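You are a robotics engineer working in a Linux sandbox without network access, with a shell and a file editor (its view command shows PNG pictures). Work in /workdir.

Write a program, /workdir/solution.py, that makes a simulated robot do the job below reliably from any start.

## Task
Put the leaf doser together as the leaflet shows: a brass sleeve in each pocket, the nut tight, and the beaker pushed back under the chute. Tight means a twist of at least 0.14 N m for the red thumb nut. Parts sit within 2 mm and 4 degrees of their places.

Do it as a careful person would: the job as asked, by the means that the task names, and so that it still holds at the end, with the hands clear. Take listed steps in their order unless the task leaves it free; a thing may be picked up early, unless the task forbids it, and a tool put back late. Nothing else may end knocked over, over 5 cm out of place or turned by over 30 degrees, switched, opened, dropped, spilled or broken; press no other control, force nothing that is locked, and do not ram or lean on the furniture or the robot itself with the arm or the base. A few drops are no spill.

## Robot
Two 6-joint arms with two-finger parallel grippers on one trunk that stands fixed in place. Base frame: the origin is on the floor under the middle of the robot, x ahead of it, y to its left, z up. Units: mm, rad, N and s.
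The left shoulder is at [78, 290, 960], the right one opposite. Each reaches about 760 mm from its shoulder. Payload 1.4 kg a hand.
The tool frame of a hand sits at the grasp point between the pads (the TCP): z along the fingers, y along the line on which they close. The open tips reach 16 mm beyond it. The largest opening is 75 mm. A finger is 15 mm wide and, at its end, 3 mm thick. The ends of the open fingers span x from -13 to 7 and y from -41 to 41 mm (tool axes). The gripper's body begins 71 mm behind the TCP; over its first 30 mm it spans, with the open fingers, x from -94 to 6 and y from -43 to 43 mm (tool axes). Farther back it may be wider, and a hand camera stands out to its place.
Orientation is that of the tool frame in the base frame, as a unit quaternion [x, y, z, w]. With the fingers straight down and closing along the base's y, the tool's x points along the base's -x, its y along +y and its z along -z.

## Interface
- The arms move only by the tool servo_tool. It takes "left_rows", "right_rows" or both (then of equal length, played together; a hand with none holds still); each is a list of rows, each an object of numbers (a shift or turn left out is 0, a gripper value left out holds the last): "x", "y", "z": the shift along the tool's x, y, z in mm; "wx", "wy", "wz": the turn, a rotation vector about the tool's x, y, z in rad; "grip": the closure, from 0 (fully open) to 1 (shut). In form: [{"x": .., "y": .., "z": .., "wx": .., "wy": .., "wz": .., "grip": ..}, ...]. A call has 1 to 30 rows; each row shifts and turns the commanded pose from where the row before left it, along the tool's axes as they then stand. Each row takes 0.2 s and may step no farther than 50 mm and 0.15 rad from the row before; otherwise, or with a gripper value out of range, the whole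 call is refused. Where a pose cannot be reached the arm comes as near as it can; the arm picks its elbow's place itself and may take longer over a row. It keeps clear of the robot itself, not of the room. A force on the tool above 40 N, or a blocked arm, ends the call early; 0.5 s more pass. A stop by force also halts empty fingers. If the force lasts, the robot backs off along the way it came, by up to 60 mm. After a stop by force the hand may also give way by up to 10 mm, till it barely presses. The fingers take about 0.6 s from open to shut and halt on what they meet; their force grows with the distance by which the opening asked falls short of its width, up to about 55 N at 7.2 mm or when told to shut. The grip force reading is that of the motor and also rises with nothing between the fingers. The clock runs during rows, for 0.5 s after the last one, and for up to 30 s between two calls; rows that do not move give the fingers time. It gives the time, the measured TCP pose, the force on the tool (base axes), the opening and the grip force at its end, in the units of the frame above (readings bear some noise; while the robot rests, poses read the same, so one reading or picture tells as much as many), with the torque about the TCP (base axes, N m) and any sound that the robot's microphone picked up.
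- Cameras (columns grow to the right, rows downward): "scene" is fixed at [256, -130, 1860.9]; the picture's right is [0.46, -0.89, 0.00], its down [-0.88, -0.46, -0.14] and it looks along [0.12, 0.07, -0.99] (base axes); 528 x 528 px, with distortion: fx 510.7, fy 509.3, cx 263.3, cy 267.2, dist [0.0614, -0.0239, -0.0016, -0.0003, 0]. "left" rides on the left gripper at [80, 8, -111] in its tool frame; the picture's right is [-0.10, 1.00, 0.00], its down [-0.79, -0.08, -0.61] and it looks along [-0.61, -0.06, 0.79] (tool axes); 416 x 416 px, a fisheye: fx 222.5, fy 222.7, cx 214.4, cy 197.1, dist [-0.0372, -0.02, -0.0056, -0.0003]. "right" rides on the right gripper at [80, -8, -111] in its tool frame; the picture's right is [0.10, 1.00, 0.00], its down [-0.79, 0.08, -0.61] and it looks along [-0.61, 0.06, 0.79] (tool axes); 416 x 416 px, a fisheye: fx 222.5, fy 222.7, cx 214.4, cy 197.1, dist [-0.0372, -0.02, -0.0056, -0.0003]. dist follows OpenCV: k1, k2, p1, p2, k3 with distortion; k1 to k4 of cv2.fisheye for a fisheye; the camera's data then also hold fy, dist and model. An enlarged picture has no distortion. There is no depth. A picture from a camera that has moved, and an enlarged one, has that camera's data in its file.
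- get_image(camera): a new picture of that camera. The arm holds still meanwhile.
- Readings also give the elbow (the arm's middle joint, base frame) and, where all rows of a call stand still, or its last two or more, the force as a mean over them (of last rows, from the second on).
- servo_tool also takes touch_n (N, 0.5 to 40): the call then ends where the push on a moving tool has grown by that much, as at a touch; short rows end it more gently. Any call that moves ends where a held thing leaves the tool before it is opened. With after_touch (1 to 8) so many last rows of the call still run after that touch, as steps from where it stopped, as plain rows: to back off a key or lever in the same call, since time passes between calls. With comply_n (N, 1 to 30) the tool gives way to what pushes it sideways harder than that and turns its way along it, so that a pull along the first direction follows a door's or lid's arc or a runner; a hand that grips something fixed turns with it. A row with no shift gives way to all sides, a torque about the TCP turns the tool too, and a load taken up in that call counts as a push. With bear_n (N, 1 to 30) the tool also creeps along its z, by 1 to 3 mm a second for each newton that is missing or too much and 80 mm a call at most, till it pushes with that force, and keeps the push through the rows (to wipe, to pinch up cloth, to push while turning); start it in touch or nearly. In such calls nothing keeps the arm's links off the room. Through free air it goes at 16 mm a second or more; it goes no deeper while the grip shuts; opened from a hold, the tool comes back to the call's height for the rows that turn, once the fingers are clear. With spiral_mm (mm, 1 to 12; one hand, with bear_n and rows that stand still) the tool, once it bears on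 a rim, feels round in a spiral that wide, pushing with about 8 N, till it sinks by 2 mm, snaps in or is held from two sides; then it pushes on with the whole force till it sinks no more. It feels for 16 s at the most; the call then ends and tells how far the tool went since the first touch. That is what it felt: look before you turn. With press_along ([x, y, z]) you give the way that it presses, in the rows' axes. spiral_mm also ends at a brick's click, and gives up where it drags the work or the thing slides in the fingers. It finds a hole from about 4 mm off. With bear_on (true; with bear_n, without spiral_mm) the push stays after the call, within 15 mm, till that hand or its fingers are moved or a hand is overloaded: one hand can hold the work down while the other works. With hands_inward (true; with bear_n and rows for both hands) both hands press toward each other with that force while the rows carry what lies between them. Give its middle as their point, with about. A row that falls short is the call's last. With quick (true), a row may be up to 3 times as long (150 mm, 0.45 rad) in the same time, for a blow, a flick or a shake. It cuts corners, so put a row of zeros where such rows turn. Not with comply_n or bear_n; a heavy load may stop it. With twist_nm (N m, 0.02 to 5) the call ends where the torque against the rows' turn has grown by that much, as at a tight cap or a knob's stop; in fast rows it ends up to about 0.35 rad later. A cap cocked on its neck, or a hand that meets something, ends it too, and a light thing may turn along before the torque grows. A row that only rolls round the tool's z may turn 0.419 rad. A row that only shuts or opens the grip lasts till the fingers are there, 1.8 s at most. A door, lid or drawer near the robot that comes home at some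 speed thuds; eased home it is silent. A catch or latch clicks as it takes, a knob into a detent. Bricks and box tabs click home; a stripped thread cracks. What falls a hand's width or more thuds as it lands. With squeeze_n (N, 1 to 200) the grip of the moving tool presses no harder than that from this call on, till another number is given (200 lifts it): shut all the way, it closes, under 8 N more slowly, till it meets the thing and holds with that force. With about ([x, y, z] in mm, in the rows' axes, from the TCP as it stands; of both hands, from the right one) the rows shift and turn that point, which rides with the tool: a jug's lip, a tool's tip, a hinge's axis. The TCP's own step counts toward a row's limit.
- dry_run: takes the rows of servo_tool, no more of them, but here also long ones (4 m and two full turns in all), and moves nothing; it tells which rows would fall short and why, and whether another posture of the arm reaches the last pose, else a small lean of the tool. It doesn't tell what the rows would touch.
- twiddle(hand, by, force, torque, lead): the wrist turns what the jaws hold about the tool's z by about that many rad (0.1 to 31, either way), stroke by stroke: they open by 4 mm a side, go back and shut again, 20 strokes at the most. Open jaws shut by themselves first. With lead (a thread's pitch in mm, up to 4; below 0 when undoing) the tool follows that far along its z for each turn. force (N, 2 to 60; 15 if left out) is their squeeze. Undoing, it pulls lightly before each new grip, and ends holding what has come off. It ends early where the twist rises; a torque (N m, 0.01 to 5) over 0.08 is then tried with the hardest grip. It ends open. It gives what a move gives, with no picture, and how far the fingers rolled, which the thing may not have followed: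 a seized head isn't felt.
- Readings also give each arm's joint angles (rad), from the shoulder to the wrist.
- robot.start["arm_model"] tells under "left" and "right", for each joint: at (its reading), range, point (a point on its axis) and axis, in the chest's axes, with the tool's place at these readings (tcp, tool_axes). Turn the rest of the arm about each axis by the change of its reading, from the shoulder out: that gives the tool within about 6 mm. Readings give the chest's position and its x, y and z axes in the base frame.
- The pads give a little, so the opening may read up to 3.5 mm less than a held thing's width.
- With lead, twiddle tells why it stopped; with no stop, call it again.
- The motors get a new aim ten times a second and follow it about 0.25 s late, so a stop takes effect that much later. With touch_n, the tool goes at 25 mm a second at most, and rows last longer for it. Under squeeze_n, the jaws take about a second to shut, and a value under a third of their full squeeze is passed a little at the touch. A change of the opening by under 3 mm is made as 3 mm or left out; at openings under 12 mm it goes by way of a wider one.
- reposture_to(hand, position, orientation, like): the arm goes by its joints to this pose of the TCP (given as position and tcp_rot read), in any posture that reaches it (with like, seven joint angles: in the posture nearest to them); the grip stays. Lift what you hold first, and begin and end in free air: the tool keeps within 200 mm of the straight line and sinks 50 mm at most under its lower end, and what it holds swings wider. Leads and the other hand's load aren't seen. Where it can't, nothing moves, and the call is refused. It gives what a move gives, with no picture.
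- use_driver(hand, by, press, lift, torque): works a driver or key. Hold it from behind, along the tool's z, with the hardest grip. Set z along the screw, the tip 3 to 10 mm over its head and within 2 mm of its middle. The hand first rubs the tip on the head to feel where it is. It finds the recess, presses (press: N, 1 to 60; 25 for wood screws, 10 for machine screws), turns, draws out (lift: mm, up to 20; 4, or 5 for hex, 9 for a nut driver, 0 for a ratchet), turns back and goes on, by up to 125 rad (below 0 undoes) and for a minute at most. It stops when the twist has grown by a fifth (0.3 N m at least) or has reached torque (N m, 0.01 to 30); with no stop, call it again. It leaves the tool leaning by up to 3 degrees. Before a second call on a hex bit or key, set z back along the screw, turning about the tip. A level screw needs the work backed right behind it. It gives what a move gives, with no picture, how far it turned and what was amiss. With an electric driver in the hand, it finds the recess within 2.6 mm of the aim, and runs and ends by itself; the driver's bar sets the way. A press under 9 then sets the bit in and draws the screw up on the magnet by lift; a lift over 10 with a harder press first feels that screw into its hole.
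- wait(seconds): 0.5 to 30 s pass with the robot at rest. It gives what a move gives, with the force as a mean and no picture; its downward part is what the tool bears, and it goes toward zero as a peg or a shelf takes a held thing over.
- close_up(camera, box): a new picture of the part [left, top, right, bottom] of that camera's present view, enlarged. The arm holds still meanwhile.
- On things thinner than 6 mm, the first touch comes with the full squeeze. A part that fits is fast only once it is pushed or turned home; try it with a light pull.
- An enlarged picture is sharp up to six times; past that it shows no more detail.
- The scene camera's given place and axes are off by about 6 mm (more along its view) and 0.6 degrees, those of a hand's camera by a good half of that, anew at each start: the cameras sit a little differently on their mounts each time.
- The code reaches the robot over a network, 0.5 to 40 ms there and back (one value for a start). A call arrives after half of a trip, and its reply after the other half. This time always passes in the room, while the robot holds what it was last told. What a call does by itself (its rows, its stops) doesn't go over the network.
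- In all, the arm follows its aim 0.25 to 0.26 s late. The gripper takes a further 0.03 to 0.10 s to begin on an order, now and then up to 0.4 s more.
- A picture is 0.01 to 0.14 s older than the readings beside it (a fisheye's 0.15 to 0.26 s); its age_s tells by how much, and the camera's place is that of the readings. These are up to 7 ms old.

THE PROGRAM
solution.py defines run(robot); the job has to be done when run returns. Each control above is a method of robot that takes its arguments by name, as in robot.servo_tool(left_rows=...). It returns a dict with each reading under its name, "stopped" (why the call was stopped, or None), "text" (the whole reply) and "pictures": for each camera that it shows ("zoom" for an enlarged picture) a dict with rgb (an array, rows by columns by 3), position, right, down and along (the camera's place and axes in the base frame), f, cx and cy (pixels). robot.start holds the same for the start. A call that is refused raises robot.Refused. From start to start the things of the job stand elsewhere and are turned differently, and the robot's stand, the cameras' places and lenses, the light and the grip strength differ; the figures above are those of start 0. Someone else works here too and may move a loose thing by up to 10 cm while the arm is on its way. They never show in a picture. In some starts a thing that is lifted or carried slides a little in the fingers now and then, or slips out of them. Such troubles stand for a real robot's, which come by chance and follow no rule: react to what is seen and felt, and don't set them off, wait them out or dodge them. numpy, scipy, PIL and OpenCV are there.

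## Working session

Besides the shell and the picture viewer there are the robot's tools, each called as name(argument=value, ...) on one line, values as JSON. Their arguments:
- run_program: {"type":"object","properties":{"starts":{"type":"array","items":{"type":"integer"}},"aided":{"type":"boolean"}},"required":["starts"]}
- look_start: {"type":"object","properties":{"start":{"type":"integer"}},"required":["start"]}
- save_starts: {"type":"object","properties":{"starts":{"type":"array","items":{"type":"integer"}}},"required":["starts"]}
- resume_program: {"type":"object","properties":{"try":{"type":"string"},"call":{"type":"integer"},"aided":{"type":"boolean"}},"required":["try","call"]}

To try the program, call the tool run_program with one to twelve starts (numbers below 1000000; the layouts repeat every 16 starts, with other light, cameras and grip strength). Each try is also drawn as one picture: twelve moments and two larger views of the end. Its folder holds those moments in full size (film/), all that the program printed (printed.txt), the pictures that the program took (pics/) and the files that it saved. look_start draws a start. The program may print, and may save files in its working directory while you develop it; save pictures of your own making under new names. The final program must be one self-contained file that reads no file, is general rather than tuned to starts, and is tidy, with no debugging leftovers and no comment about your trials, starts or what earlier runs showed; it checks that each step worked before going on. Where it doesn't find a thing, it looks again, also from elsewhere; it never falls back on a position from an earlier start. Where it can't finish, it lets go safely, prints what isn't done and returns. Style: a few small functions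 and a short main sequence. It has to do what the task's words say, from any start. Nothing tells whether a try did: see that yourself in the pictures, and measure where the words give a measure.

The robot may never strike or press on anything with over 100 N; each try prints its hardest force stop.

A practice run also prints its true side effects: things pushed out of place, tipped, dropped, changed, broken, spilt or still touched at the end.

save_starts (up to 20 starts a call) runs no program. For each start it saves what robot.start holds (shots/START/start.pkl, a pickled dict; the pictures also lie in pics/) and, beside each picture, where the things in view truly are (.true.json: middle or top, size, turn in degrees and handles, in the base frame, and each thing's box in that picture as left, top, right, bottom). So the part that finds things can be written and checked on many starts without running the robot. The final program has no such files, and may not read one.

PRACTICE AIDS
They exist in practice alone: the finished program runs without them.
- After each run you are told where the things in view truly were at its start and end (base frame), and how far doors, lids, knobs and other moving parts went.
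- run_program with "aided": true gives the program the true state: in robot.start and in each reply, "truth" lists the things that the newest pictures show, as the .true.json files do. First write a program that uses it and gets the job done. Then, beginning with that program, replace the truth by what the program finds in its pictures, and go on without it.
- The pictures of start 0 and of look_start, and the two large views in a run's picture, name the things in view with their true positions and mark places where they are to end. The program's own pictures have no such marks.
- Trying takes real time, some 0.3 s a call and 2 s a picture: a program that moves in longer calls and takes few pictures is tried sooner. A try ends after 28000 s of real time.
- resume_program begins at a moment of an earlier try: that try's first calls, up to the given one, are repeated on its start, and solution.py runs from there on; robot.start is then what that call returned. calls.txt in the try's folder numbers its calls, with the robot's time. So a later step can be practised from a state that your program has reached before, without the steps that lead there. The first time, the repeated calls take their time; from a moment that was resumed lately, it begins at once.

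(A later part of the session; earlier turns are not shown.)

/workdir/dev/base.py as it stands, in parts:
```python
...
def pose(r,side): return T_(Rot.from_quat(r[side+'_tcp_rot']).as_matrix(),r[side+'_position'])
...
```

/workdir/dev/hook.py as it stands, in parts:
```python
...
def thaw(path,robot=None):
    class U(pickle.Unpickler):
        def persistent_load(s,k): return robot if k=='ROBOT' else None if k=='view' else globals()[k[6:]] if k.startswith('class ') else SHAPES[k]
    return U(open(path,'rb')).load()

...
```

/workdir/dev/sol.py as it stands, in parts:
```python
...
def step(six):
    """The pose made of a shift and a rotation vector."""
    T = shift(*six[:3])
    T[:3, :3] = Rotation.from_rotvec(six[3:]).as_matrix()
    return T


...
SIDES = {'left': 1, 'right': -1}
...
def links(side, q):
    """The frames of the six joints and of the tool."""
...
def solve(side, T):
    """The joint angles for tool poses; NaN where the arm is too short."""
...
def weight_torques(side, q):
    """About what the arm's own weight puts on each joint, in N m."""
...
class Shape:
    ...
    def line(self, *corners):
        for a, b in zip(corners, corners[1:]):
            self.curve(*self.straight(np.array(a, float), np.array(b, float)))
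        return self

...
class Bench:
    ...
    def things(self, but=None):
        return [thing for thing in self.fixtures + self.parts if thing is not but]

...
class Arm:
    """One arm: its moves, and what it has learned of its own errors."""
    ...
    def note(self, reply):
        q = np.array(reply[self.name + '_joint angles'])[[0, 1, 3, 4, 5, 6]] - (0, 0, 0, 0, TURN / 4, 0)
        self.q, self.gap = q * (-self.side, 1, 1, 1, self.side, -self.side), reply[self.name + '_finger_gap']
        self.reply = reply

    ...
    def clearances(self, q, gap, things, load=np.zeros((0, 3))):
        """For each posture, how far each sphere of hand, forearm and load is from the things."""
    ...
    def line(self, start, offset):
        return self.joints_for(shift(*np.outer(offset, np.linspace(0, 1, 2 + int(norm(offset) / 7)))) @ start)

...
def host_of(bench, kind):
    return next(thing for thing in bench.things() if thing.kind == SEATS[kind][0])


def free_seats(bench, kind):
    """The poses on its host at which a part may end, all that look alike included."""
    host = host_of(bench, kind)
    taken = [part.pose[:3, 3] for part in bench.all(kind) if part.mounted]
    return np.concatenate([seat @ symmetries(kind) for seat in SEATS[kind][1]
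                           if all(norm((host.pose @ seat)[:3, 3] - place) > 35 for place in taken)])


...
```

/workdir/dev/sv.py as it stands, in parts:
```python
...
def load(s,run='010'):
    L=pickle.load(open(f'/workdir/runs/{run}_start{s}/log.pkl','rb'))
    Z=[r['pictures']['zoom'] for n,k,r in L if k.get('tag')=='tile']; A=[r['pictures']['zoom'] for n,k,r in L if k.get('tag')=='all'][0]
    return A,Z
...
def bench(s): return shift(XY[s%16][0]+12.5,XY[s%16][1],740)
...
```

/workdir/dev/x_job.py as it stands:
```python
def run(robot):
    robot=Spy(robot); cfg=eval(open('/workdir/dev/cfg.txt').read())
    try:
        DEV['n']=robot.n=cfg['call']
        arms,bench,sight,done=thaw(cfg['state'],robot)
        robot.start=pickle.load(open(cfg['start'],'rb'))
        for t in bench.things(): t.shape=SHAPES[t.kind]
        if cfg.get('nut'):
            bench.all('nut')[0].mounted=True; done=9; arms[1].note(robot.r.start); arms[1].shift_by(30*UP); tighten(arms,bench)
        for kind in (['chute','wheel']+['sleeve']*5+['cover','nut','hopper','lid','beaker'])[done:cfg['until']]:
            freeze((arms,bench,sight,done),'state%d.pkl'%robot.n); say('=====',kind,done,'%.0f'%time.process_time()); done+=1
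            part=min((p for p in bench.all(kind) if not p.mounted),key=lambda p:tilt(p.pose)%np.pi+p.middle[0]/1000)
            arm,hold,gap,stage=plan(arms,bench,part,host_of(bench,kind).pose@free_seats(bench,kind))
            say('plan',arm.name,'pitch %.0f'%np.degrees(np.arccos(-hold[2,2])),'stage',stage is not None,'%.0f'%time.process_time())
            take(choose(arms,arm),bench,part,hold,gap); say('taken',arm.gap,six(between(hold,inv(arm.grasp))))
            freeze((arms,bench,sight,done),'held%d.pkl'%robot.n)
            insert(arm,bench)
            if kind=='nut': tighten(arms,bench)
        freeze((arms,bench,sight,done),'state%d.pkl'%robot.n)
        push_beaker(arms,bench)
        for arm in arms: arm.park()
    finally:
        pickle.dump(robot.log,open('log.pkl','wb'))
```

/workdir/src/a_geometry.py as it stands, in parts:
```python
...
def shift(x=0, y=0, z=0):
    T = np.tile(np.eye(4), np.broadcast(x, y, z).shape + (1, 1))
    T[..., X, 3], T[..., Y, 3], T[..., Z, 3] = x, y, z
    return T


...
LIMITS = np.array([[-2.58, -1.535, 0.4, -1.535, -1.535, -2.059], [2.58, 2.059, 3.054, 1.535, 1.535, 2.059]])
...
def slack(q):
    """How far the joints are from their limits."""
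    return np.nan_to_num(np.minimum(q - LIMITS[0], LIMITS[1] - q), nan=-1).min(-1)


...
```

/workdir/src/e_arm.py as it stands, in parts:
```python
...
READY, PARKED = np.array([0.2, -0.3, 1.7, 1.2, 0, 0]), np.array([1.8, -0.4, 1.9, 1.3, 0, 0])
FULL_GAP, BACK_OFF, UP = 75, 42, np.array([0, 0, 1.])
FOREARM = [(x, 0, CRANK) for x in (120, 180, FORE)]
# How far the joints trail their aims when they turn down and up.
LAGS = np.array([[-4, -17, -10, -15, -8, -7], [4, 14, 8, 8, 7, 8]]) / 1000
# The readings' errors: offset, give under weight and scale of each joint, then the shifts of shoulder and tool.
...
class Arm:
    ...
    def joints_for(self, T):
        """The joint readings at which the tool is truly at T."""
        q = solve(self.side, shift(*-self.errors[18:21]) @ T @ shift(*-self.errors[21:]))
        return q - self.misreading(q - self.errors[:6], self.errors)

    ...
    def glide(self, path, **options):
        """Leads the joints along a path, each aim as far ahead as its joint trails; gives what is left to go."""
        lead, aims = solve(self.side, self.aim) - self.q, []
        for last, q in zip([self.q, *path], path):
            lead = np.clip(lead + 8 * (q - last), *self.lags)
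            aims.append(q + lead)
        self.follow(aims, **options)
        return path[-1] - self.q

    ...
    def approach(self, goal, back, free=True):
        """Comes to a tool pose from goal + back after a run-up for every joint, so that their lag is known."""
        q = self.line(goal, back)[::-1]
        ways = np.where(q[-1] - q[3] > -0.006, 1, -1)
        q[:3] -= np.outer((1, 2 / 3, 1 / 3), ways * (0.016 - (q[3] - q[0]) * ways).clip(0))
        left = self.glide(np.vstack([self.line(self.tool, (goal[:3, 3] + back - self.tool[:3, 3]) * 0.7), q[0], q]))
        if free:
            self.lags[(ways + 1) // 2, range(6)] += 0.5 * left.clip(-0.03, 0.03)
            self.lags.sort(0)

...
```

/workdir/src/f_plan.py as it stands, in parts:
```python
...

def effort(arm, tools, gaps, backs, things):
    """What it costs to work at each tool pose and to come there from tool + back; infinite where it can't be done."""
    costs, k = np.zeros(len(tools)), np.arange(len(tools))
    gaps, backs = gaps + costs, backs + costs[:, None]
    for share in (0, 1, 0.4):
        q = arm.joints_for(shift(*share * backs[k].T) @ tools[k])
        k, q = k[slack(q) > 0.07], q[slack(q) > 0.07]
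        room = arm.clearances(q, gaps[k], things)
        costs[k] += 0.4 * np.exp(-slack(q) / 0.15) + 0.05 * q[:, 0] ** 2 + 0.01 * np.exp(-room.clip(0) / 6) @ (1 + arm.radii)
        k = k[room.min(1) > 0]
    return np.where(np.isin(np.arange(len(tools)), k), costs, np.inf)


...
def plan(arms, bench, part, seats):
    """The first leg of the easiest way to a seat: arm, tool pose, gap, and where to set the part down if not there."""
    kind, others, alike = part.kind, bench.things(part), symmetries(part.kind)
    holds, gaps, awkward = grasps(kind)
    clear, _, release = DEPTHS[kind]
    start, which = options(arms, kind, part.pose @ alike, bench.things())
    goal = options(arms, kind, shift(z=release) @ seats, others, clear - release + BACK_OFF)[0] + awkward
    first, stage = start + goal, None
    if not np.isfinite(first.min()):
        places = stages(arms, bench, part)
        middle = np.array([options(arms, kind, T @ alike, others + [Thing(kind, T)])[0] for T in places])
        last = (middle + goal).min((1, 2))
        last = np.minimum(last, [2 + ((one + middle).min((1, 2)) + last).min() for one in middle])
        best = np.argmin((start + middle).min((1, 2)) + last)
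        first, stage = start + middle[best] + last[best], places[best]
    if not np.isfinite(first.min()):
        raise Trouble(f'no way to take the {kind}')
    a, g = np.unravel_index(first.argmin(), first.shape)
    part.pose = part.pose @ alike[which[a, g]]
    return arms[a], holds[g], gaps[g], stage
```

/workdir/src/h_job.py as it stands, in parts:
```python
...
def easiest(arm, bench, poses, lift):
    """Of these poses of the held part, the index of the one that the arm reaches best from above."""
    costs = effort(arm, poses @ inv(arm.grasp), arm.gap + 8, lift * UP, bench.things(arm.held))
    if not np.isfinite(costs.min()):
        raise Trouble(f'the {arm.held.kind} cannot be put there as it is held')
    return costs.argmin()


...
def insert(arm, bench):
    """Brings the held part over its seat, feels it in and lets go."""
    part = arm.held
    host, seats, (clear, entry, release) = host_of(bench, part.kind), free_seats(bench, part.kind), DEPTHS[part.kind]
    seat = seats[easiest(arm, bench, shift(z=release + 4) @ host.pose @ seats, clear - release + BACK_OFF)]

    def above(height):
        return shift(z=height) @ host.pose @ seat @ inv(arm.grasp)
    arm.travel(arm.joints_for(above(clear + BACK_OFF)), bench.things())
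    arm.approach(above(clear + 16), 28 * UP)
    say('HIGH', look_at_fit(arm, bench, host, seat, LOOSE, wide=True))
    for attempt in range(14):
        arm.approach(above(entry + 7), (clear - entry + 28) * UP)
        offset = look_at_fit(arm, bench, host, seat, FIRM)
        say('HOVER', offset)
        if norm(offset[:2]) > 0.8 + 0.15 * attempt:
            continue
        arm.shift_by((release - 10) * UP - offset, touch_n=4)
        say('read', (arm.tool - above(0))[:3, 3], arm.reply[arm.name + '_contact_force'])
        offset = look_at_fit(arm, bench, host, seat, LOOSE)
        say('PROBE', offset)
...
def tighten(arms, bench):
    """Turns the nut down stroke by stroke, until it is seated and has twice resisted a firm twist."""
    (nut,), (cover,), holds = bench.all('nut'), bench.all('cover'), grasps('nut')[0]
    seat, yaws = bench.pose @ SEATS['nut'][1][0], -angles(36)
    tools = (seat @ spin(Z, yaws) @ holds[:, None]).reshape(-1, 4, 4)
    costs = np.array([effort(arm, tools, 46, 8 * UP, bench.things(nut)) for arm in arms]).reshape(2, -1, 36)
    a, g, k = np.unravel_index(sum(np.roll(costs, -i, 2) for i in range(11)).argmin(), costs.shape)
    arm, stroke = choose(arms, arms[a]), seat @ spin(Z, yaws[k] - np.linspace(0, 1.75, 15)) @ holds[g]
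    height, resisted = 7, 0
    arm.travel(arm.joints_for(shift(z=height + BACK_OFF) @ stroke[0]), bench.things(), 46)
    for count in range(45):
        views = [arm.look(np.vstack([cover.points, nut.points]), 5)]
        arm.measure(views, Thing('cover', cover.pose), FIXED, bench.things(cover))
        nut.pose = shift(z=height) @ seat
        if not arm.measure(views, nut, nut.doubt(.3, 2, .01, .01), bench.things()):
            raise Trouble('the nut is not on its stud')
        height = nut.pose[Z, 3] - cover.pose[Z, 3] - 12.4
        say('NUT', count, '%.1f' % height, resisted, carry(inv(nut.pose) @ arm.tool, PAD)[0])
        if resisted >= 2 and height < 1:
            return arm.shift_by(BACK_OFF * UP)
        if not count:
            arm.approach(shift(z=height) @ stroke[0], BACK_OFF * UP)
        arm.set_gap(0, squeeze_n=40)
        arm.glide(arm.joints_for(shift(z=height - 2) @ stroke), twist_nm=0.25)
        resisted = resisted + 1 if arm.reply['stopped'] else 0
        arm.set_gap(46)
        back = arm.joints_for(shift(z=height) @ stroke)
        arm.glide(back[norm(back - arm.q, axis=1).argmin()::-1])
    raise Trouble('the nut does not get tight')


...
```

```bash
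cd /workdir; export OMP_NUM_THREADS=1; cat > dev/t9.py <<'P'
exec(open('/workdir/dev/sol.py').read()); exec(open('/workdir/dev/hook.py').read())
class R: start=pickle.load(open('/workdir/shots/13/start.pkl','rb'))
L=[]
for run,last in (('013',134),('014',203),('015',217),('017',290)):
    L+=[l for l in pickle.load(open(f'/workdir/runs/{run}_start13/log.pkl','rb')) if l[0]<=last]
for name in ('right','left'):
    a=Arm(R,name); aim=a.aim; print(name,R.start[name+'_tcp_rot'],R.start[name+'_position'],aim[:3,3])
    for n,nm,kw,r in L:
        if nm!='servo_tool' or name+'_rows' not in kw or n>232: continue
        for row in kw[name+'_rows']: aim=aim@step(np.array([row[k] for k in ('x','y','z','wx','wy','wz')]))
        a.note(r); T=links(a.side,a.q)[-1]
        if r['stopped']: print('stop'); aim=T
        if name=='right' or n%3==0: print(n,(solve(a.side,aim)-a.q)*1000,(aim-T)[:3,3],T[:3,3].round())
P
python3 dev/t9.py
```

```text
right [0.004, 1.0, -0.005, -0.002] [297.3, -408.6, 1011.4] [ 297.2 -409.1 1011.1]
6 [ 8.  -2.9  4.8 -7.7  5.2 10.4] [ 1.5  3.2 -0.2] [ 313. -355. 1084.]
8 [ 2.7 -2.9  4.9 -7.8  2.5  0.2] [ 1.   0.9 -0.2] [ 313. -356. 1084.]
9 [-1.  -2.9  7.  -7.9  5.2  3.4] [ 0.7  0.6 -0.8] [ 314. -352. 1085.]
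10 [-8.5  8.3 11.9  8.2 -4.3 -1.3] [-1.7  3.7 -5.2] [  17. -495. 1044.]
37 [ -0.7  15.2 -15.7  -6.8   4.8   8.2] [ 4.6  3.2 -0. ] [ 359.  -94. 1081.]
39 [  0.1  18.5 -15.8  -8.8  -8.2  -8.4] [ 5.4  2.  -2.8] [472. -87. 988.]
41 [ -7.2 -12.1  -1.1   0.9   8.6   3.5] [ 0.9 -1.6  5.2] [ 381. -157.  974.]
43 [-5.  -7.  -8.7 19.7  7.2 -9.5] [-3.9 -0.7  3.5] [ 298. -153. 1168.]
44 [ -4.7  -3.1   4.1 -15.1 -12.   -4.7] [ 1.8 -3.9  0.7] [ 312. -348. 1084.]
45 [-0.9 11.9 -0.9 13.9 -2.2  2.1] [ 0.1  2.3 -2.4] [  15. -494. 1042.]
174 [  0.5  17.4 -18.3 -14.3   6.6  -1.4] [ 6.9  2.3 -0.7] [ 548. -196.  862.]
175 [  0.7  20.5 -16.4 -13.6   3.1  -1.4] [ 5.3  1.6 -3.6] [ 568. -193.  807.]
177 [ 2.4 16.6  3.5 -7.4  3.5  6.2] [-3.6  1.5 -8.6] [ 574. -190.  761.]
178 [ 1.4 14.6  4.5 -7.4  4.5  6.2] [-3.5  1.2 -7.8] [ 574. -190.  761.]
179 [  1.5 -31.3 -23.8   0.4   3.1   6.7] [12.5  3.5 23.3] [ 565. -191.  790.]
180 [ -4.3   9.9 -22.5 -30.2  -5.7   7.7] [10.8  2.2  5.6] [549. -23. 964.]
181 [  3.1 -25.1   3.2 -39.   10.2   7.8] [ 5.1  7.  17.3] [558. -23. 944.]
184 [  2.5 -14.8  -5.1 -28.4  11.    5.6] [ 4.9  6.5 13.5] [561. -21. 926.]
186 [  0.3   7.2   4.  -38.3  11.4   6.2] [ 5.   5.2 -1. ] [560. -19. 916.]
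188 [  3.1   0.2 -11.2 -30.5   8.9   9.2] [6.  7.3 7.7] [559. -21. 926.]
190 [  0.7  22.8  -2.  -35.3  14.1   8.7] [ 4.4  5.9 -7.8] [561. -20. 911.]
192 [  0.2   6.1  -0.1 -37.2  10.7   9.9] [5.5 5.5 1.3] [560. -19. 915.]
194 [  0.9   6.3   2.2 -38.9  10.4  10.8] [5.  5.7 0.6] [560. -20. 905.]
196 [  0.9   6.3  -6.8 -14.9   7.4   6.8] [2.8 3.8 1. ] [563. -18. 905.]
197 [  1.8 -13.8 -22.3  17.6   7.5   4.7] [-0.5  2.6 13.9] [563. -18. 943.]
199 [ -6.3  17.2   6.8 -11.3   4.5  -2.9] [-1.5 -2.1 -7. ] [ 408. -154.  821.]
201 [ -0.9  15.5   3.6 -10.3  11.   -0. ] [-2.3  0.9 -5.2] [ 406. -155.  770.]
202 [ 0.1 12.5  2.6 -7.3  5.  -2. ] [-1.9  0.4 -4.4] [ 405. -154.  770.]
203 [  0.1 -18.7  -5.6   4.4   5.    0.2] [3.5 1.5 8.1] [ 407. -154.  812.]
204 [  0.   29.4  -7.   -6.6 -12.6   1.6] [  4.   -0.2 -12.9] [519. -20. 988.]
205 [ 0.4 -6.9 -5.7 -6.1  9.1  5.1] [1.1 2.6 6.4] [522. -20. 949.]
208 [  4.1  -8.4   7.5 -13.5   2.1   9.6] [-0.3  3.1  3.1] [525. -20. 944.]
210 [ -0.6 -10.9  14.9 -20.4  10.8   5.8] [0.5 2.1 2.8] [523. -19. 942.]
212 [  1.1  -2.9  13.  -23.2  12.5   2.6] [ 0.7  3.4 -0.5] [523. -20. 930.]
214 [ 1.4 18.8  3.3 -5.2 -7.1 18.6] [ -0.    0.3 -10.2] [519. -20. 930.]
216 [-0.6 18.8  1.3 -5.2 -4.1 12.6] [ 0.6 -0.2 -9.6] [518. -20. 930.]
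218 [ 1.2 12.8 -7.2  8.8 -4.   8.5] [-0.6 -0.  -4.8] [520. -20. 960.]
219 [ -7.5  22.6 -18.   -8.   15.1  -7.8] [ 5.8  0.3 -4. ] [519. -20. 975.]
220 [ -0.6  13.3  11.1 -14.3   8.3   0.7] [-0.4  0.8 -8.8] [524. -17. 938.]
222 [ -0.6  10.3  11.1 -12.3  11.3   0.7] [-1.   1.1 -7.2] [525. -17. 936.]
223 [ 0.1 35.7 -3.1  9.3 12.  21.3] [ -2.4   0.9 -19. ] [520. -18. 937.]
224 [ 0.1 29.7 -3.1 11.3 12.  10.3] [ -2.7   0.3 -16. ] [520. -17. 934.]
225 [ -4.1  17.6 -13.9  10.3   2.7 -11. ] [ 1.6 -1.6 -5.2] [524. -19. 925.]
227 [-2.1 14.6 -8.9 15.3  9.7 -4. ] [-1.8 -0.5 -5.1] [527. -20. 925.]
228 [-0.7 12.6 -0.1  4.8 -8.1  8.5] [-0.2 -2.  -6.1] [520. -17. 925.]
229 [-0.7 14.6 -2.1  5.8 -6.1  8.5] [-0.3 -1.6 -6.7] [520. -18. 926.]
230 [ -5.6  22.2 -21.7  15.9   7.6 -12. ] [ 2.  -1.5 -5. ] [526. -22. 925.]
232 [ -5.6  17.2 -16.7  17.9   5.6  -6. ] [ 0.6 -2.2 -4.4] [527. -21. 924.]
left [-0.002, 1.0, 0.01, -0.004] [216.1, 507.9, 1010.8] [ 216.3  508.2 1010.4]
3 [ -4.   -9.3  14.6 -18.6   0.3  -2.4] [ 1.4 -0.8 -0.8] [ 312.  355. 1085.]
27 [-4.3 12.1 -6.6 12.3  9.6  6. ] [-0.7  0.1 -3. ] [ 480.  164. 1030.]
30 [  4.6   5.1  12.6 -11.8  -8.4 -10.9] [ 1.1  0.4 -4.2] [484. 125. 979.]
36 [ 4.3 -3.6  7.9 10.2 -5.8  0. ] [ 1.  -3.9 -2. ] [  14.  495. 1041.]
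51 [  2.5 -21.2  -8.3   6.3   3.9   5.3] [ 4.9  0.2 10.2] [436. 125. 830.]
60 [  5.7  16.4  15.3 -25.    3.2  12.9] [  2.1   3.5 -11. ] [468. -19. 881.]
66 [ 5.8 16.1  5.  -8.3  7.   7.9] [-1.4  5.  -8.8] [565. 167. 800.]
69 [  1.1 -36.1 -13.7  -7.9   7.6   5.7] [10.9 -0.4 23.6] [558. 172. 827.]
78 [  5.9   6.8  22.8 -37.    2.    9. ] [ 3.7  2.3 -7.6] [511. -14. 913.]
84 [  3.9  16.1   2.9 -10.7  11.9   8. ] [-2.3  3.4 -5.5] [418. 337. 774.]
87 [  5.7 -16.4 -10.4   6.5   5.5   7.5] [4.1 3.5 8. ] [418. 338. 818.]
96 [  4.8 -28.3  11.  -16.5   7.2   6.2] [ 4.1  2.  11.6] [481.   7. 923.]
105 [  2.8  17.1   4.3 -13.8   6.2  10.6] [-2.2  1.5 -6.6] [429. 413. 764.]
108 [ -2.8   4.9  -6.7 -12.1  11.4  -7.7] [ 3.2 -2.6  1.1] [472. -37. 966.]
114 [  3.7 -10.2  26.2 -24.6   8.3   8.5] [ 1.8  3.3 -1.4] [477. -41. 912.]
117 [  1.5  11.4 -11.8  13.2  -1.3   6.4] [ 0.1  1.1 -3.1] [479. -39. 957.]
123 [  4.9 -15.5 -11.9   9.9   1.7   2.9] [4.9 1.3 8.5] [443. 178. 822.]
132 [  4.1  -6.7  11.7 -13.8   2.8  10.6] [2.2 2.3 0.7] [525.  26. 912.]
135 [  6.6 -12.9   6.7 -15.9   3.4  -2. ] [2.4 3.6 5.1] [501. 379. 802.]
138 [ 4.8 19.7 -1.1 -8.3  2.4  8.3] [-2.4  2.6 -7.2] [501. 384. 767.]
141 [  4.6   2.1  14.8 -28.1   0.2   8.9] [ 4.1  0.9 -3.3] [524. -48. 937.]
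144 [  4.3   1.3  22.4 -28.   -0.7   9. ] [ 2.3  1.7 -5.6] [526. -49. 931.]
150 [  3.7   8.9  12.  -21.9   3.2   7.1] [ 3.   1.6 -6.8] [524. -50. 919.]
153 [  0.8 -19.9   3.3   6.4   3.5   3.1] [-0.9  2.   8.9] [526. -50. 963.]
159 [  4.  -25.7  -8.2   6.8   2.2   8.4] [ 4.4  2.5 14.6] [563. 369. 803.]
168 [  4.3   4.6  15.2 -16.    2.3   6.8] [ 1.2  3.  -6.3] [550. -17. 920.]
171 [ 11.9  -5.4   7.4   7.5 -10.1  12. ] [-1.9  3.8 -2. ] [ 292.  169. 1090.]
```

```bash
cd /workdir; head -n 22 runs/020_start13/log.txt | cut -c1-160; python3 - <<'P'
import pickle
for n,name,kw,r in pickle.load(open('/workdir/runs/020_start13/log.pkl','rb'))[:20]:
    if name=='servo_tool': print(n,len(kw['right_rows']),r['right_position'],r['right_finger_gap'],r['right_contact_force'])
P
```

```text
313   fit r cover 0.63 [-1.2  0.7 -0.1  0.1  0.2 -0.1] sd [2.5 2.3 2.1 0.5 0.6 0.6] -> [0.2 0.3 0.3 0.2 0.2 0.3]
313   fit r nut 0.57 [ 0.   0.  -6.3  0.1 -0.   0. ] sd [0.4 0.5 2.  0.6 0.6 0.6] -> [0.2 0.4 0.3 0.5 0.5 0.6]
313 NUT 0 0.9 0 [ 1.6  1.  72.8]
314   app [-0.8 -0.3 -1.9] q [ -0.3  -9.9  27.7 -24.5   1.6  -1. ] F [0.3, -0.4, 1.5]
319   fit r cover 0.57 [ 1.2 -0.2  0.9  0.  -0.3 -0. ] sd [2.1 1.9 2.1 0.5 0.6 0.5] -> [0.3 0.4 0.2 0.2 0.2 0.3]
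319   fit r nut 0.52 [ 0.1  0.  -0.2  0.1 -0.1  0. ] sd [0.5 0.5 2.  0.6 0.6 0.6] -> [0.3 0.5 0.2 0.6 0.5 0.6]
319 NUT 1 0.7 0 [-5.3  1.  23.2]
324   fit r cover 0.53 [-1.3  1.1 -0.9 -0.   0.1  0.3] sd [1.8 1.8 1.7 0.5 0.6 0.6] -> [0.2 0.4 0.2 0.2 0.2 0.3]
324   fit r nut 0.50 [-0.   0.1 -0.5  0.2  0.   0. ] sd [0.5 0.5 2.  0.6 0.6 0.6] -> [0.3 0.5 0.2 0.5 0.5 0.6]
324 NUT 2 0.2 0 [-2.1 -5.5 25.3]
329   fit r cover 0.54 [ 1.4 -1.3  0.6 -0.  -0.1 -0.2] sd [1.8 1.8 1.7 0.5 0.6 0.6] -> [0.3 0.4 0.2 0.2 0.2 0.3]
329   fit r nut 0.53 [-0.   0.1 -0.1  0.1 -0.   0. ] sd [0.5 0.5 2.  0.6 0.6 0.6] -> [0.3 0.5 0.2 0.6 0.5 0.6]
329 NUT 3 0.1 0 [-6.1  2.6 23.5]
331 STOP stopped in row 6 (right hand): the torque grew by the amount asked; the commanded pose is now the measured one
334   fit r cover 0.54 [ 0.2 -0.6 -0.1 -0.  -0.   0.1] sd [1.7 1.2 2.  0.3 0.5 0.4] -> [0.2 0.4 0.2 0.2 0.2 0.3]
334   fit r nut 0.52 [-0.2  0.  -0.   0.1  0.  -0. ] sd [0.5 0.5 2.  0.6 0.6 0.6] -> [0.3 0.5 0.2 0.6 0.5 0.6]
334 NUT 4 0.0 1 [ 2.3 -0.5 25.4]
336 STOP stopped in row 9 (right hand): the torque grew by the amount asked; the commanded pose is now the measured one
339   fit r cover 0.56 [-2.1  0.4 -0.8 -0.   0.3  0.3] sd [2.  1.4 2.2 0.4 0.5 0.4] -> [0.2 0.4 0.2 0.2 0.2 0.3]
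339   fit r nut 0.52 [ 0.6 -0.  -0.   0.1 -0.   0. ] sd [0.5 0.6 2.  0.6 0.6 0.6] -> [0.3 0.5 0.2 0.5 0.5 0.6]
339 NUT 5 -0.0 2 [ 1.9 -0.8 25.3]
340 ===== hopper 9 5
311 8 [526.9, -21.7, 941.2] 45.9 [-0.7, 0.1, -1.3]
312 5 [528.5, -20.6, 966.2] 45.9 [3.2, 1.1, 0.8]
314 13 [525.8, -22.3, 920.1] 45.9 [0.3, -0.4, 1.5]
315 3 [524.8, -21.5, 918.3] 29.6 [0.0, -1.5, 2.2]
316 22 [516.7, -17.6, 919.4] 29.6 [-2.7, -2.6, 0.1]
317 3 [518.0, -16.6, 916.2] 45.9 [-1.1, -0.6, 0.5]
318 22 [521.8, -21.1, 916.0] 45.5 [-3.8, -0.5, -0.4]
320 3 [526.5, -22.3, 915.8] 28.9 [-2.9, -0.5, -0.3]
321 22 [517.7, -17.3, 916.9] 28.9 [-1.8, -2.6, 0.7]
322 3 [517.8, -17.4, 917.0] 45.9 [-1.4, -2.2, -0.4]
323 22 [523.6, -25.4, 917.6] 45.9 [-4.7, -1.6, 0.1]
325 3 [525.3, -23.5, 917.3] 29.6 [-2.6, -1.4, 0.7]
326 22 [515.7, -16.8, 918.4] 29.2 [-3.3, -3.5, 0.5]
327 3 [516.0, -17.0, 918.2] 46.2 [-2.9, -3.0, 0.0]
328 22 [521.3, -19.2, 915.4] 46.2 [-7.4, -1.8, -0.6]
330 3 [527.0, -20.8, 915.2] 29.6 [-0.3, 0.1, 1.1]
```

```bash
cd /workdir; export OMP_NUM_THREADS=1; cat > dev/lag.py <<'P'
exec(open('/workdir/dev/sol.py').read()); exec(open('/workdir/dev/hook.py').read())
import glob
def chain(start,parts):
    class R: pass
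    R.start=pickle.load(open(start,'rb')); L=[]
    for run,last in parts: L+=[l for l in pickle.load(open(f'/workdir/runs/{run}/log.pkl','rb')) if l[0]<=last]
    out=[]
    for name in SIDES:
        a=Arm(R,name); aim=a.aim
        for n,nm,kw,r in L:
            if nm!='servo_tool' or name+'_rows' not in kw: continue
            A=[solve(a.side,aim)]; q0=a.q; g0=a.gap
            for row in kw[name+'_rows']: aim=aim@step(np.array([row.get(k,0) for k in ('x','y','z','wx','wy','wz')])); A.append(solve(a.side,aim))
            a.note(r)
            if r['stopped']: aim=links(a.side,a.q)[-1]
            out.append(dict(n=n,side=a.side,A=np.array(A),q0=q0,q=a.q,grip=r[name+'_gripper_force'],stopped=r['stopped'],kw=set(kw),run=parts[0][0]))
    return out
if __name__=='__main__':
    D=chain('/workdir/shots/13/start.pkl',(('013_start13',134),('014_start13',203),('015_start13',217),('017_start13',290)))
    for s in (0,12,14): D+=chain(f'/workdir/shots/{s}/start.pkl',((f'012_start{s}',999),))
    D+=chain('/workdir/shots/0/start.pkl',(('013_start0',999),))
    pickle.dump(D,open('/workdir/dev/lag.pkl','wb'))
    im=np.full((800,1500,3),255,np.uint8)
    for d in D:
        if d['stopped'] or d['grip']>5: continue
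        tau=weight_torques(d['side'],d['q'])
        for j in range(6):
            a=d['A'][:,j]; s=np.sign(a[-1]-a[max(0,len(a)-5)]); k=len(a)-1
            while k>0 and s*(a[k]-a[k-1])>=-0.002: k-=1
            if abs(a[-1]-a[k])<0.07: continue
            sp=abs(a[-3]-a[-4]) if len(a)>3 else 0
            x0,y0=j%3*500,j//3*400; cv2.line(im,(x0,y0+200),(x0+480,y0+200),(0,0,0))
            for v in (-30,-20,-10,10,20,30): cv2.line(im,(x0,y0+200-5*v),(x0+480,y0+200-5*v),(220,220,220))
            x={1:abs(tau[1])/14,2:abs(tau[2])/9,3:abs(tau[3])/2.5}.get(j,sp/.15)
            cv2.circle(im,(int(x0+20+440*x),int(y0+200-5000*(a[-1]-d['q'][j]))),int(2+min(sp,.1)*50),(0,0,255) if s>0 else (255,0,0),1,cv2.LINE_AA)
    cv2.imwrite('/workdir/pics/a.png',im)
P
python3 dev/lag.py
```

```text
Traceback (most recent call last):
  File "/workdir/dev/lag.py", line 20, in <module>
    for s in (0,12,14): D+=chain(f'/workdir/shots/{s}/start.pkl',((f'012_start{s}',999),))
                           ~~~~~^^^^^^^^^^^^^^^^^^^^^^^^^^^^^^^^^^^^^^^^^^^^^^^^^^^^^^^^^^
  File "/workdir/dev/lag.py", line 6, in chain
    for run,last in parts: L+=[l for l in pickle.load(open(f'/workdir/runs/{run}/log.pkl','rb')) if l[0]<=last]
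                                                      ~~~~^^^^^^^^^^^^^^^^^^^^^^^^^^^^^^^^^^^^^
FileNotFoundError: [Errno 2] No such file or directory: '/workdir/runs/012_start14/log.pkl'
```

View /workdir/pics/a.png

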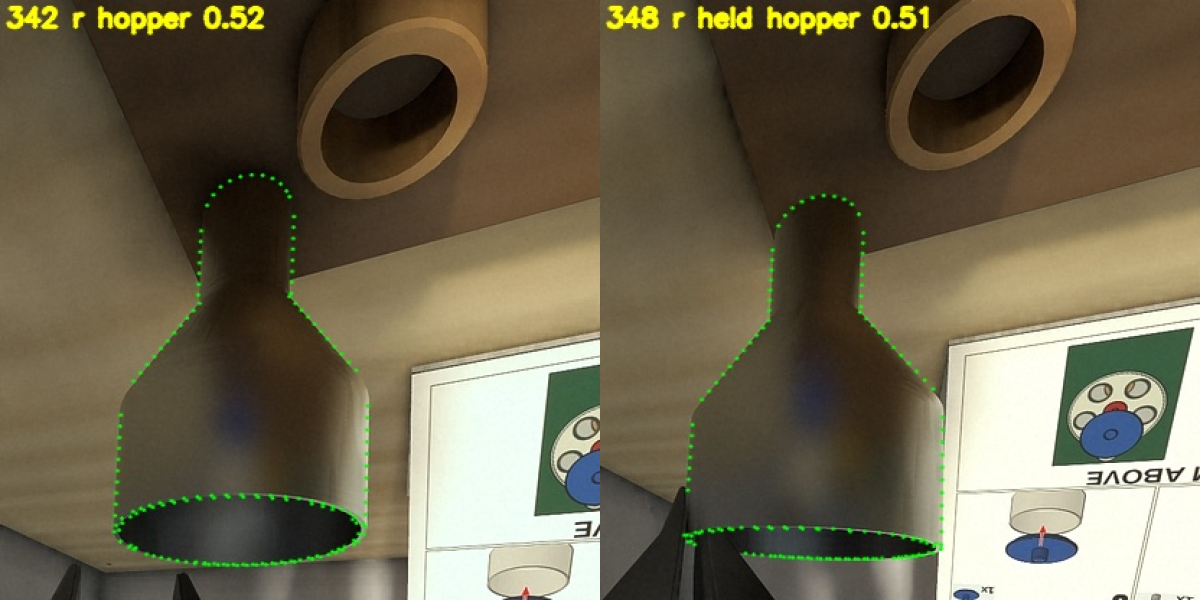

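```bash
cd /workdir; export OMP_NUM_THREADS=1; sed -i '/for s in (0,12,14)/d' dev/lag.py; python3 dev/lag.py
```

```text
(no output)
```

View /workdir/pics/a.png

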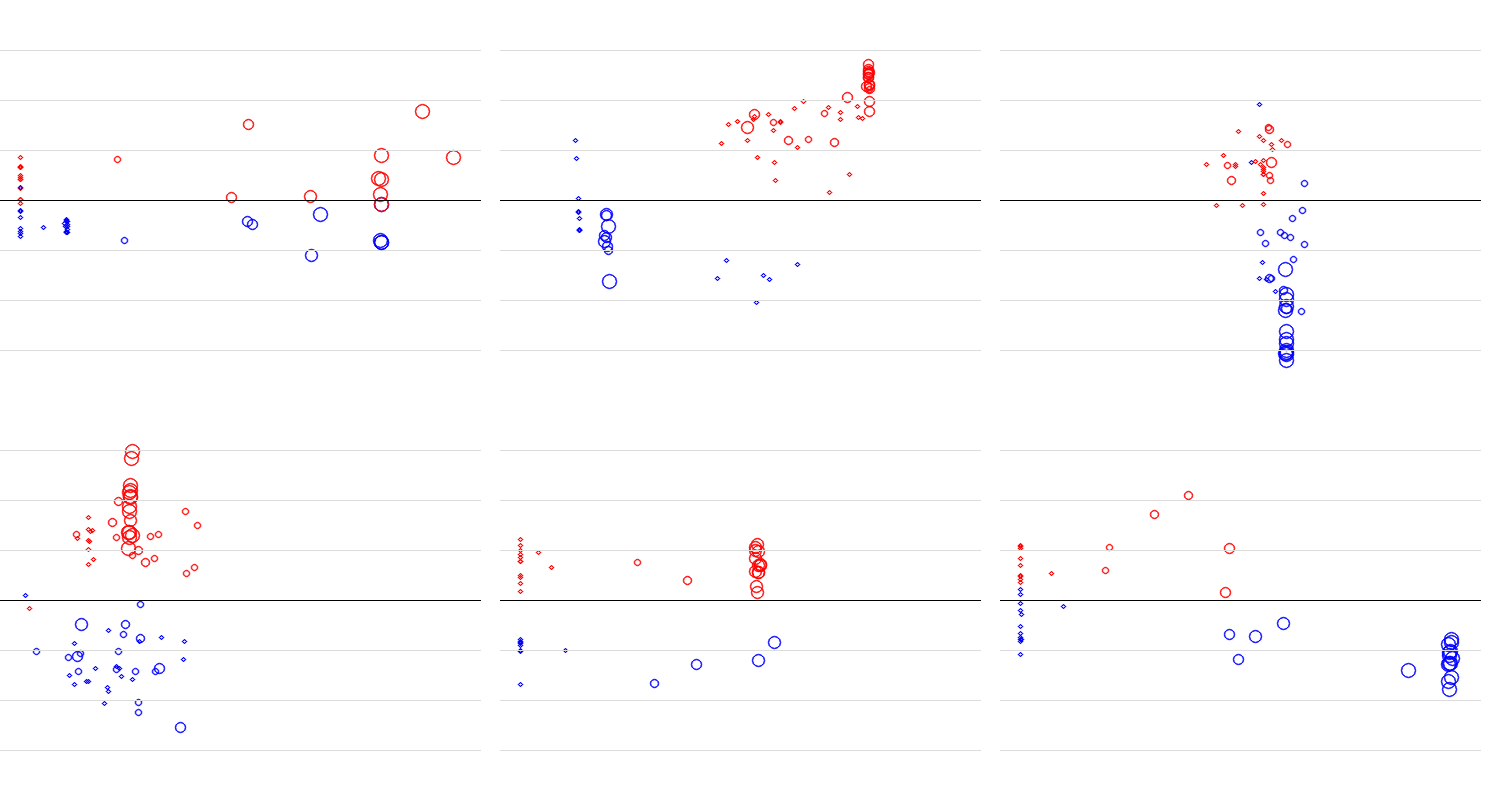

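```bash
cd /workdir; python3 - <<'P'
def sub(path,a,b,cnt=1):
    s=open(path).read(); assert a in s,(path,a); open(path,'w').write(s.replace(a,b,cnt))
sub('src/a_geometry.py','''    """How far the joints are from their limits."""
    return np.nan_to_num(np.minimum(q - LIMITS[0], LIMITS[1] - q), nan=-1).min(-1)''','''    """How far the joints are from their limits; the elbow's way to a straight arm counts little."""
    return np.nan_to_num(np.minimum((q - LIMITS[0]) / (1, 1, 3, 1, 1, 1), LIMITS[1] - q), nan=-1).min(-1)''')
sub('src/e_arm.py','''# How far the joints trail their aims when they turn down and up.
LAGS = np.array([[-4, -17, -10, -15, -8, -7], [4, 14, 8, 8, 7, 8]]) / 1000''','''# How far the joints trail their aims when they turn down and up, and how much more for each N m of weight.
LAGS, LAG_GROWTH = np.array([[-4, -4, -11, -14, -9, -7], [4, 2, 8, 11, 7, 8]]) / 1000, np.array([0, .0018, 0, 0, 0, 0])''')
sub('src/e_arm.py','''        for last, q in zip([self.q, *path], path):
            lead = np.clip(lead + 8 * (q - last), *self.lags)''','''        for last, q, more in zip([self.q, *path], path, LAG_GROWTH * abs(weight_torques(self.side, path))):
            lead = np.clip(lead + 8 * (q - last), self.lags[0] - more, self.lags[1] + more)''')
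sub('src/e_arm.py',"0.5 * left.clip(-0.03, 0.03)\n            self.lags.sort(0)","0.4 * left.clip(-0.015, 0.015)")
sub('src/f_plan.py',"def effort(arm, tools, gaps, backs, things):","def effort(arm, tools, gaps, backs, things, margin=0.07):")
sub('src/f_plan.py',"k[slack(q) > 0.07], q[slack(q) > 0.07]","k[slack(q) > margin], q[slack(q) > margin]")
sub('src/f_plan.py',"clear - release + BACK_OFF)","clear - release + RUN_UP)")
sub('src/e_arm.py',"FULL_GAP, BACK_OFF, UP = 75, 42,","FULL_GAP, BACK_OFF, RUN_UP, UP = 75, 42, 34,")
sub('src/h_job.py',"bench.things(arm.held))\n    if not np.isfinite","bench.things(arm.held), 0.02)\n    if not np.isfinite")
sub('src/h_job.py',"clear - release + BACK_OFF)]","clear - release - 4 + RUN_UP)]")
sub('src/h_job.py',"above(clear + BACK_OFF)), bench.things())\n    arm.approach(above(clear + 16), 28 * UP)","above(clear + RUN_UP)), bench.things())\n    arm.approach(above(clear + 14), (RUN_UP - 14) * UP)")
sub('src/h_job.py',"(clear - entry + 28) * UP","(clear - entry - 7 + RUN_UP) * UP")
sub('src/h_job.py',"arm.approach(shift(z=height) @ stroke[0], BACK_OFF * UP)","arm.approach(shift(z=height + 3) @ stroke[0], 30 * UP, free=False)")
sub('src/h_job.py',"shift(z=height - 2) @ stroke","shift(z=height + 1) @ stroke")
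sub('src/h_job.py',"back = arm.joints_for(shift(z=height) @ stroke)","back = arm.joints_for(shift(z=height + 3) @ stroke)")
sub('src/h_job.py',"shift(z=height + BACK_OFF) @ stroke[0]","shift(z=height + 33) @ stroke[0]")
P
echo "dict(until=12,call=310,state='/workdir/runs/018_start13/on310.pkl',start='/workdir/shots/13/start.pkl',nut=1)" > dev/cfg.txt; sed -i 's/        for t in bench.things(): t.shape=SHAPES\[t.kind\]/&\n        for arm in arms: arm.lags=LAGS.copy()/' dev/x_job.py; dev/build.sh dev/hook.py dev/x_job.py
```

```text
(no output)
```

resume_program(try="018_start13", call=310)

```text
start 13: the program crashed; ended at 903 s after 52 calls; force stops 0; side effects: doser hopper is still touched; picture: runs/021_start13/film.png
truly, at the start (base frame, mm): copper chute middle [440.0, 125.0, 759.0], turned -90.0 degrees; dosing wheel middle [571.0, 169.0, 761.0], turned 72.0 degrees; brass dosing sleeve middle [443.0, 176.0, 755.0], turned 17.0 degrees; brass dosing sleeve middle [436.0, 401.0, 745.0], turned -5.0 degrees; brass dosing sleeve middle [421.0, 339.0, 755.0], turned -40.0 degrees; brass dosing sleeve middle [566.0, 372.0, 745.0], turned 24.0 degrees; brass dosing sleeve middle [507.0, 386.0, 745.0], turned -9.0 degrees; wheel cover middle [547.0, -182.0, 754.0], turned -98.0 degrees; steel hopper middle [597.0, -344.0, 797.0], turned 0.0 degrees; hopper lid middle [443.0, -310.0, 754.0], turned -90.0 degrees; catch beaker middle [421.0, -210.0, 761.0], turned -90.0 degrees; red thumb nut middle [402.0, -149.0, 756.0], turned 37.0 degrees
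truly, at the end (base frame, mm): dosing wheel middle [517.0, -9.0, 873.0], turned 54.0 degrees; brass dosing sleeve middle [558.0, -10.0, 867.0], turned -56.0 degrees; wheel cover middle [530.0, -9.0, 896.0], turned -91.0 degrees; steel hopper middle [594.0, -337.0, 840.0], turned 7.0 degrees; hopper lid middle [443.0, -310.0, 754.0], turned -90.0 degrees; catch beaker middle [421.0, -210.0, 761.0], turned -90.0 degrees; red thumb nut middle [517.0, -10.0, 911.0], turned 12.0 degrees; doser stand middle [505.0, -10.0, 824.0], turned -90.0 degrees; leaf doser leaflet middle [822.0, -77.0, 863.0], turned -89.0 degrees; doser board middle [515.0, -10.0, 745.0], turned -90.0 degrees
Traceback (most recent call last):
  File "solution.py", line 1369, in run
    insert(arm,bench)
    ~~~~~~^^^^^^^^^^^
  File "solution.py", line 1197, in insert
    seat = seats[easiest(arm, bench, shift(z=release + 4) @ host.pose @ seats, clear - release - 4 + RUN_UP)]
                 ~~~~~~~^^^^^^^^^^^^^^^^^^^^^^^^^^^^^^^^^^^^^^^^^^^^^^^^^^^^^^^^^^^^^^^^^^^^^^^^^^^^^^^^^^^^
  File "solution.py", line 1160, in easiest
    raise Trouble(f'the {arm.held.kind} cannot be put there as it is held')
<run_path>.Trouble: the hopper cannot be put there as it is held
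```

```bash
cd /workdir; cat runs/021_start13/log.txt | grep -v 'fit r' | cut -c1-200
```

```text
316   fit l cover 0.57 [-3.7 -1.5  0.5  0.1  0.4 -0.5] sd [2.5 3.2 3.4 0.6 0.5 0.5] -> [0.5 0.3 0.4 0.3 0.3 0.3]
316   fit l nut 0.40 [ 0.2 -0.5 -5.6 -0.1  0.1 -0. ] sd [0.6 0.5 2.1 0.6 0.6 0.7] -> [0.6 0.4 0.4 0.6 0.6 0.7]
316 NUT 0 1.6 0 [ 2.1  1.6 67.5]
317   app [ 0.7 -1.6 -2.4] q [ -2.   14.2 -15.5   8.3   3.7  -3.2] F [-1.9, 0.0, 1.1]
322   fit l cover 0.45 [-1.5 -1.1  0.5 -0.2  0.  -0.1] sd [1.7 2.4 2.3 0.7 0.5 0.6] -> [0.5 0.3 0.2 0.2 0.2 0.3]
322   fit l nut 0.44 [ 0.1 -0.9 -1.  -0.   0.2 -0. ] sd [0.6 0.5 2.  0.6 0.6 0.7] -> [0.5 0.3 0.2 0.5 0.5 0.7]
322 NUT 1 0.6 0 [ 2.4  1.3 29.1]
327   fit l cover 0.45 [-0.5  0.8  0.3  0.1  0.   0.1] sd [1.6 2.3 2.1 0.6 0.5 0.5] -> [0.5 0.3 0.2 0.2 0.2 0.3]
327   fit l nut 0.49 [ 0.1 -1.  -0.3 -0.1  0.2 -0.1] sd [0.6 0.5 2.  0.6 0.6 0.7] -> [0.6 0.3 0.2 0.5 0.5 0.7]
327 NUT 2 0.3 0 [ 1.2 -0.4 29.1]
332   fit l cover 0.46 [ 0.1  0.8  0.1  0.1 -0.   0.1] sd [1.6 2.3 2.  0.6 0.5 0.5] -> [0.5 0.3 0.2 0.2 0.2 0.3]
332   fit l nut 0.50 [ 0.2 -1.  -0.2 -0.2  0.2 -0. ] sd [0.6 0.5 2.  0.6 0.6 0.7] -> [0.6 0.3 0.2 0.5 0.5 0.7]
332 NUT 3 0.1 0 [ 0.5 -0.1 30.1]
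337   fit l cover 0.45 [-0.1  0.3  0.5 -0.  -0.   0. ] sd [1.6 2.3 2.1 0.6 0.5 0.5] -> [0.5 0.3 0.2 0.2 0.2 0.3]
337   fit l nut 0.51 [ 0.2 -0.9  0.  -0.2  0.2 -0. ] sd [0.6 0.5 2.  0.6 0.6 0.7] -> [0.6 0.3 0.2 0.5 0.5 0.7]
337 NUT 4 0.1 0 [ 1.   0.6 29.3]
342   fit l cover 0.44 [-0.3  0.2 -0.3  0.  -0.   0. ] sd [1.6 2.3 2.  0.6 0.5 0.5] -> [0.5 0.3 0.2 0.2 0.2 0.3]
342   fit l nut 0.51 [ 0.3 -1.  -0.  -0.2  0.1 -0. ] sd [0.6 0.5 2.  0.6 0.6 0.7] -> [0.6 0.3 0.2 0.5 0.5 0.7]
342 NUT 5 0.1 0 [ 0.4  0.  30. ]
344 STOP stopped in row 10 (left hand): the torque grew by the amount asked; the commanded pose is now the measured one
347   fit l cover 0.51 [-0.4  0.7  0.1  0.1  0.1 -0. ] sd [1.6 1.9 2.3 0.5 0.4 0.4] -> [0.5 0.3 0.2 0.2 0.2 0.3]
347   fit l nut 0.49 [ 0.1 -0.9 -0.  -0.1  0.2  0. ] sd [0.6 0.5 2.  0.6 0.6 0.7] -> [0.6 0.3 0.2 0.5 0.5 0.7]
347 NUT 6 0.1 1 [-0.2 -0.3 29.8]
349 STOP stopped in row 23 (left hand): the held thing left the tool; the commanded pose is now the measured one
352   fit l cover 0.48 [ 0.1  0.2 -0.4  0.   0.  -0. ] sd [1.5 2.3 2.  0.6 0.5 0.5] -> [0.5 0.3 0.2 0.2 0.2 0.3]
352   fit l nut 0.52 [ 0.2 -0.6 -0.  -0.1  0.1 -0. ] sd [0.6 0.5 2.  0.6 0.6 0.7] -> [0.6 0.3 0.2 0.5 0.5 0.7]
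352 NUT 7 0.1 2 [-0.8 -2.3 31.5]
353 ===== hopper 9 7
353 plan right pitch 48 stage False 7
357   app [-0.2  9.3  2.7] q [ 16.9 -10.7   8.4  -0.5  -1.7   9.4] F [-2.1, 0.3, -0.3]
358   app [-0.6  6.2  1.7] q [ 9.9 -8.7  8.4 -1.5  3.3  5.4] F [-3.3, 1.1, 1.1]
359   app [1.  5.6 1.3] q [ 9.9 -2.7  0.4 -0.5  0.3  5.4] F [-3.2, 0.9, 1.1]
362 taken 4.1 [-1.7  1.2  1.4  0.4  2.7  0.2]
```

```bash
cd /workdir; export OMP_NUM_THREADS=1; cat > dev/t9.py <<'P'
exec(open('/workdir/dev/sol.py').read()); exec(open('/workdir/dev/hook.py').read())
arms,bench,sight,done=thaw('/workdir/runs/021_start13/held362.pkl')
arm=arms[1]; part=arm.held; host=host_of(bench,'hopper'); seats=free_seats(bench,'hopper')
for h in (7,50):
    q=arm.joints_for(shift(z=h)@host.pose@seats@inv(arm.grasp)); k=np.argsort(-slack(q))[:2]; print(slack(q)[k]*1000, q[k]*1000, arm.clearances(q[k],np.full(2,12.),bench.things(part)).min(1))
print(np.degrees(np.arccos(-arm.grasp[2,2])),inv(arm.grasp)[:3,3])
for reset in (0,1):
  a0=thaw('/workdir/runs/018_start13/on310.pkl')[0][1]; aim=a0.aim
  for n,name,kw,r in pickle.load(open('/workdir/runs/021_start13/log.pkl','rb')):
    if name!='servo_tool': continue
    a0.note(r)
    if r['stopped'] and reset: aim=links(-1,a0.q)[-1]
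    if n in (343,344,345,349): print(n,a0.q*1000)
    if 'right_rows' not in kw: continue
    for row in kw['right_rows']: aim=aim@step(np.array([row[k] for k in ('x','y','z','wx','wy','wz')]))
    print(n,'aim-q',(solve(-1,aim)-a0.q)*1000,'q',a0.q*1000)
P
python3 dev/t9.py
```

```text
[131.2 128.8] [[ 502.9  763.7  793.6  906.7 -241.6  170.7]
 [ 468.3  770.9  786.3  881.4  -95.1   19.2]] [52. 52.]
[-1000. -1000.] [[nan nan nan nan nan nan]
 [nan nan nan nan nan nan]] [52. 52.]
45.34425516004926 [ -4.8 -38.  113.1]
311 aim-q [ -1.9   3.8 -36.7  33.7   2.6  -5.1] q [ 382.   791.  1004.   867.   710.8 -855. ]
312 aim-q [  7.6   2.1  -3.    4.5 -16.   15.8] q [-1304.   -379.   1857.   1272.    179.8  -213. ]
313 aim-q [  8.3   1.1  -1.   -6.1 -19.2  23. ] q [-1808.   -401.   1901.   1306.     18.8   -23. ]
343 [-1812.   -398.   1908.   1302.     15.8   -19. ]
344 [-1810.   -400.   1908.   1300.     17.8   -19. ]
345 [-1810.   -400.   1908.   1300.     17.8   -19. ]
349 [-1808.   -398.   1908.   1300.     17.8   -19. ]
355 aim-q [-18.5  31.7  -5.2 -15.8 -13.   -0.7] q [ -66.   463.  1808.   124.  -181.2  127. ]
357 aim-q [-20.7  30.9 -19.6 -13.    8.4 -16.3] q [ -79.   646.  1682.    80.  -190.2  110. ]
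358 aim-q [-19.9  32.9 -22.2 -12.9   4.7 -16.7] q [ -86.   648.  1682.    79.  -185.2  106. ]
359 aim-q [-24.1  30.5 -17.9 -13.    6.6 -18.5] q [ -86.   654.  1674.    80.  -188.2  106. ]
360 aim-q [-23.1  28.5 -17.9  -8.    6.6 -15.5] q [ -87.   656.  1674.    75.  -188.2  103. ]
361 aim-q [-18.8 -12.  -23.9  -4.7   6.3 -13.4] q [ -86.   578.  1609.   230.  -188.2  101. ]
311 aim-q [ -1.9   3.8 -36.7  33.7   2.6  -5.1] q [ 382.   791.  1004.   867.   710.8 -855. ]
312 aim-q [  7.6   2.1  -3.    4.5 -16.   15.8] q [-1304.   -379.   1857.   1272.    179.8  -213. ]
313 aim-q [  8.3   1.1  -1.   -6.1 -19.2  23. ] q [-1808.   -401.   1901.   1306.     18.8   -23. ]
343 [-1812.   -398.   1908.   1302.     15.8   -19. ]
344 [-1810.   -400.   1908.   1300.     17.8   -19. ]
345 [-1810.   -400.   1908.   1300.     17.8   -19. ]
349 [-1808.   -398.   1908.   1300.     17.8   -19. ]
355 aim-q [  1.1  15.8   1.8 -17.6  -9.9   7.7] q [ -66.   463.  1808.   124.  -181.2  127. ]
357 aim-q [ -0.8  15.1 -11.9 -15.6  11.5  -7.5] q [ -79.   646.  1682.    80.  -190.2  110. ]
358 aim-q [ -0.   17.1 -14.4 -15.5   7.8  -7.9] q [ -86.   648.  1682.    79.  -185.2  106. ]
359 aim-q [ -4.2  14.7 -10.  -15.7   9.8  -9.7] q [ -86.   654.  1674.    80.  -188.2  106. ]
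360 aim-q [ -3.2  12.7 -10.  -10.7   9.8  -6.7] q [ -87.   656.  1674.    75.  -188.2  103. ]
361 aim-q [ -0.  -28.5 -15.7  -7.1  10.   -5.3] q [ -86.   578.  1609.   230.  -188.2  101. ]
```

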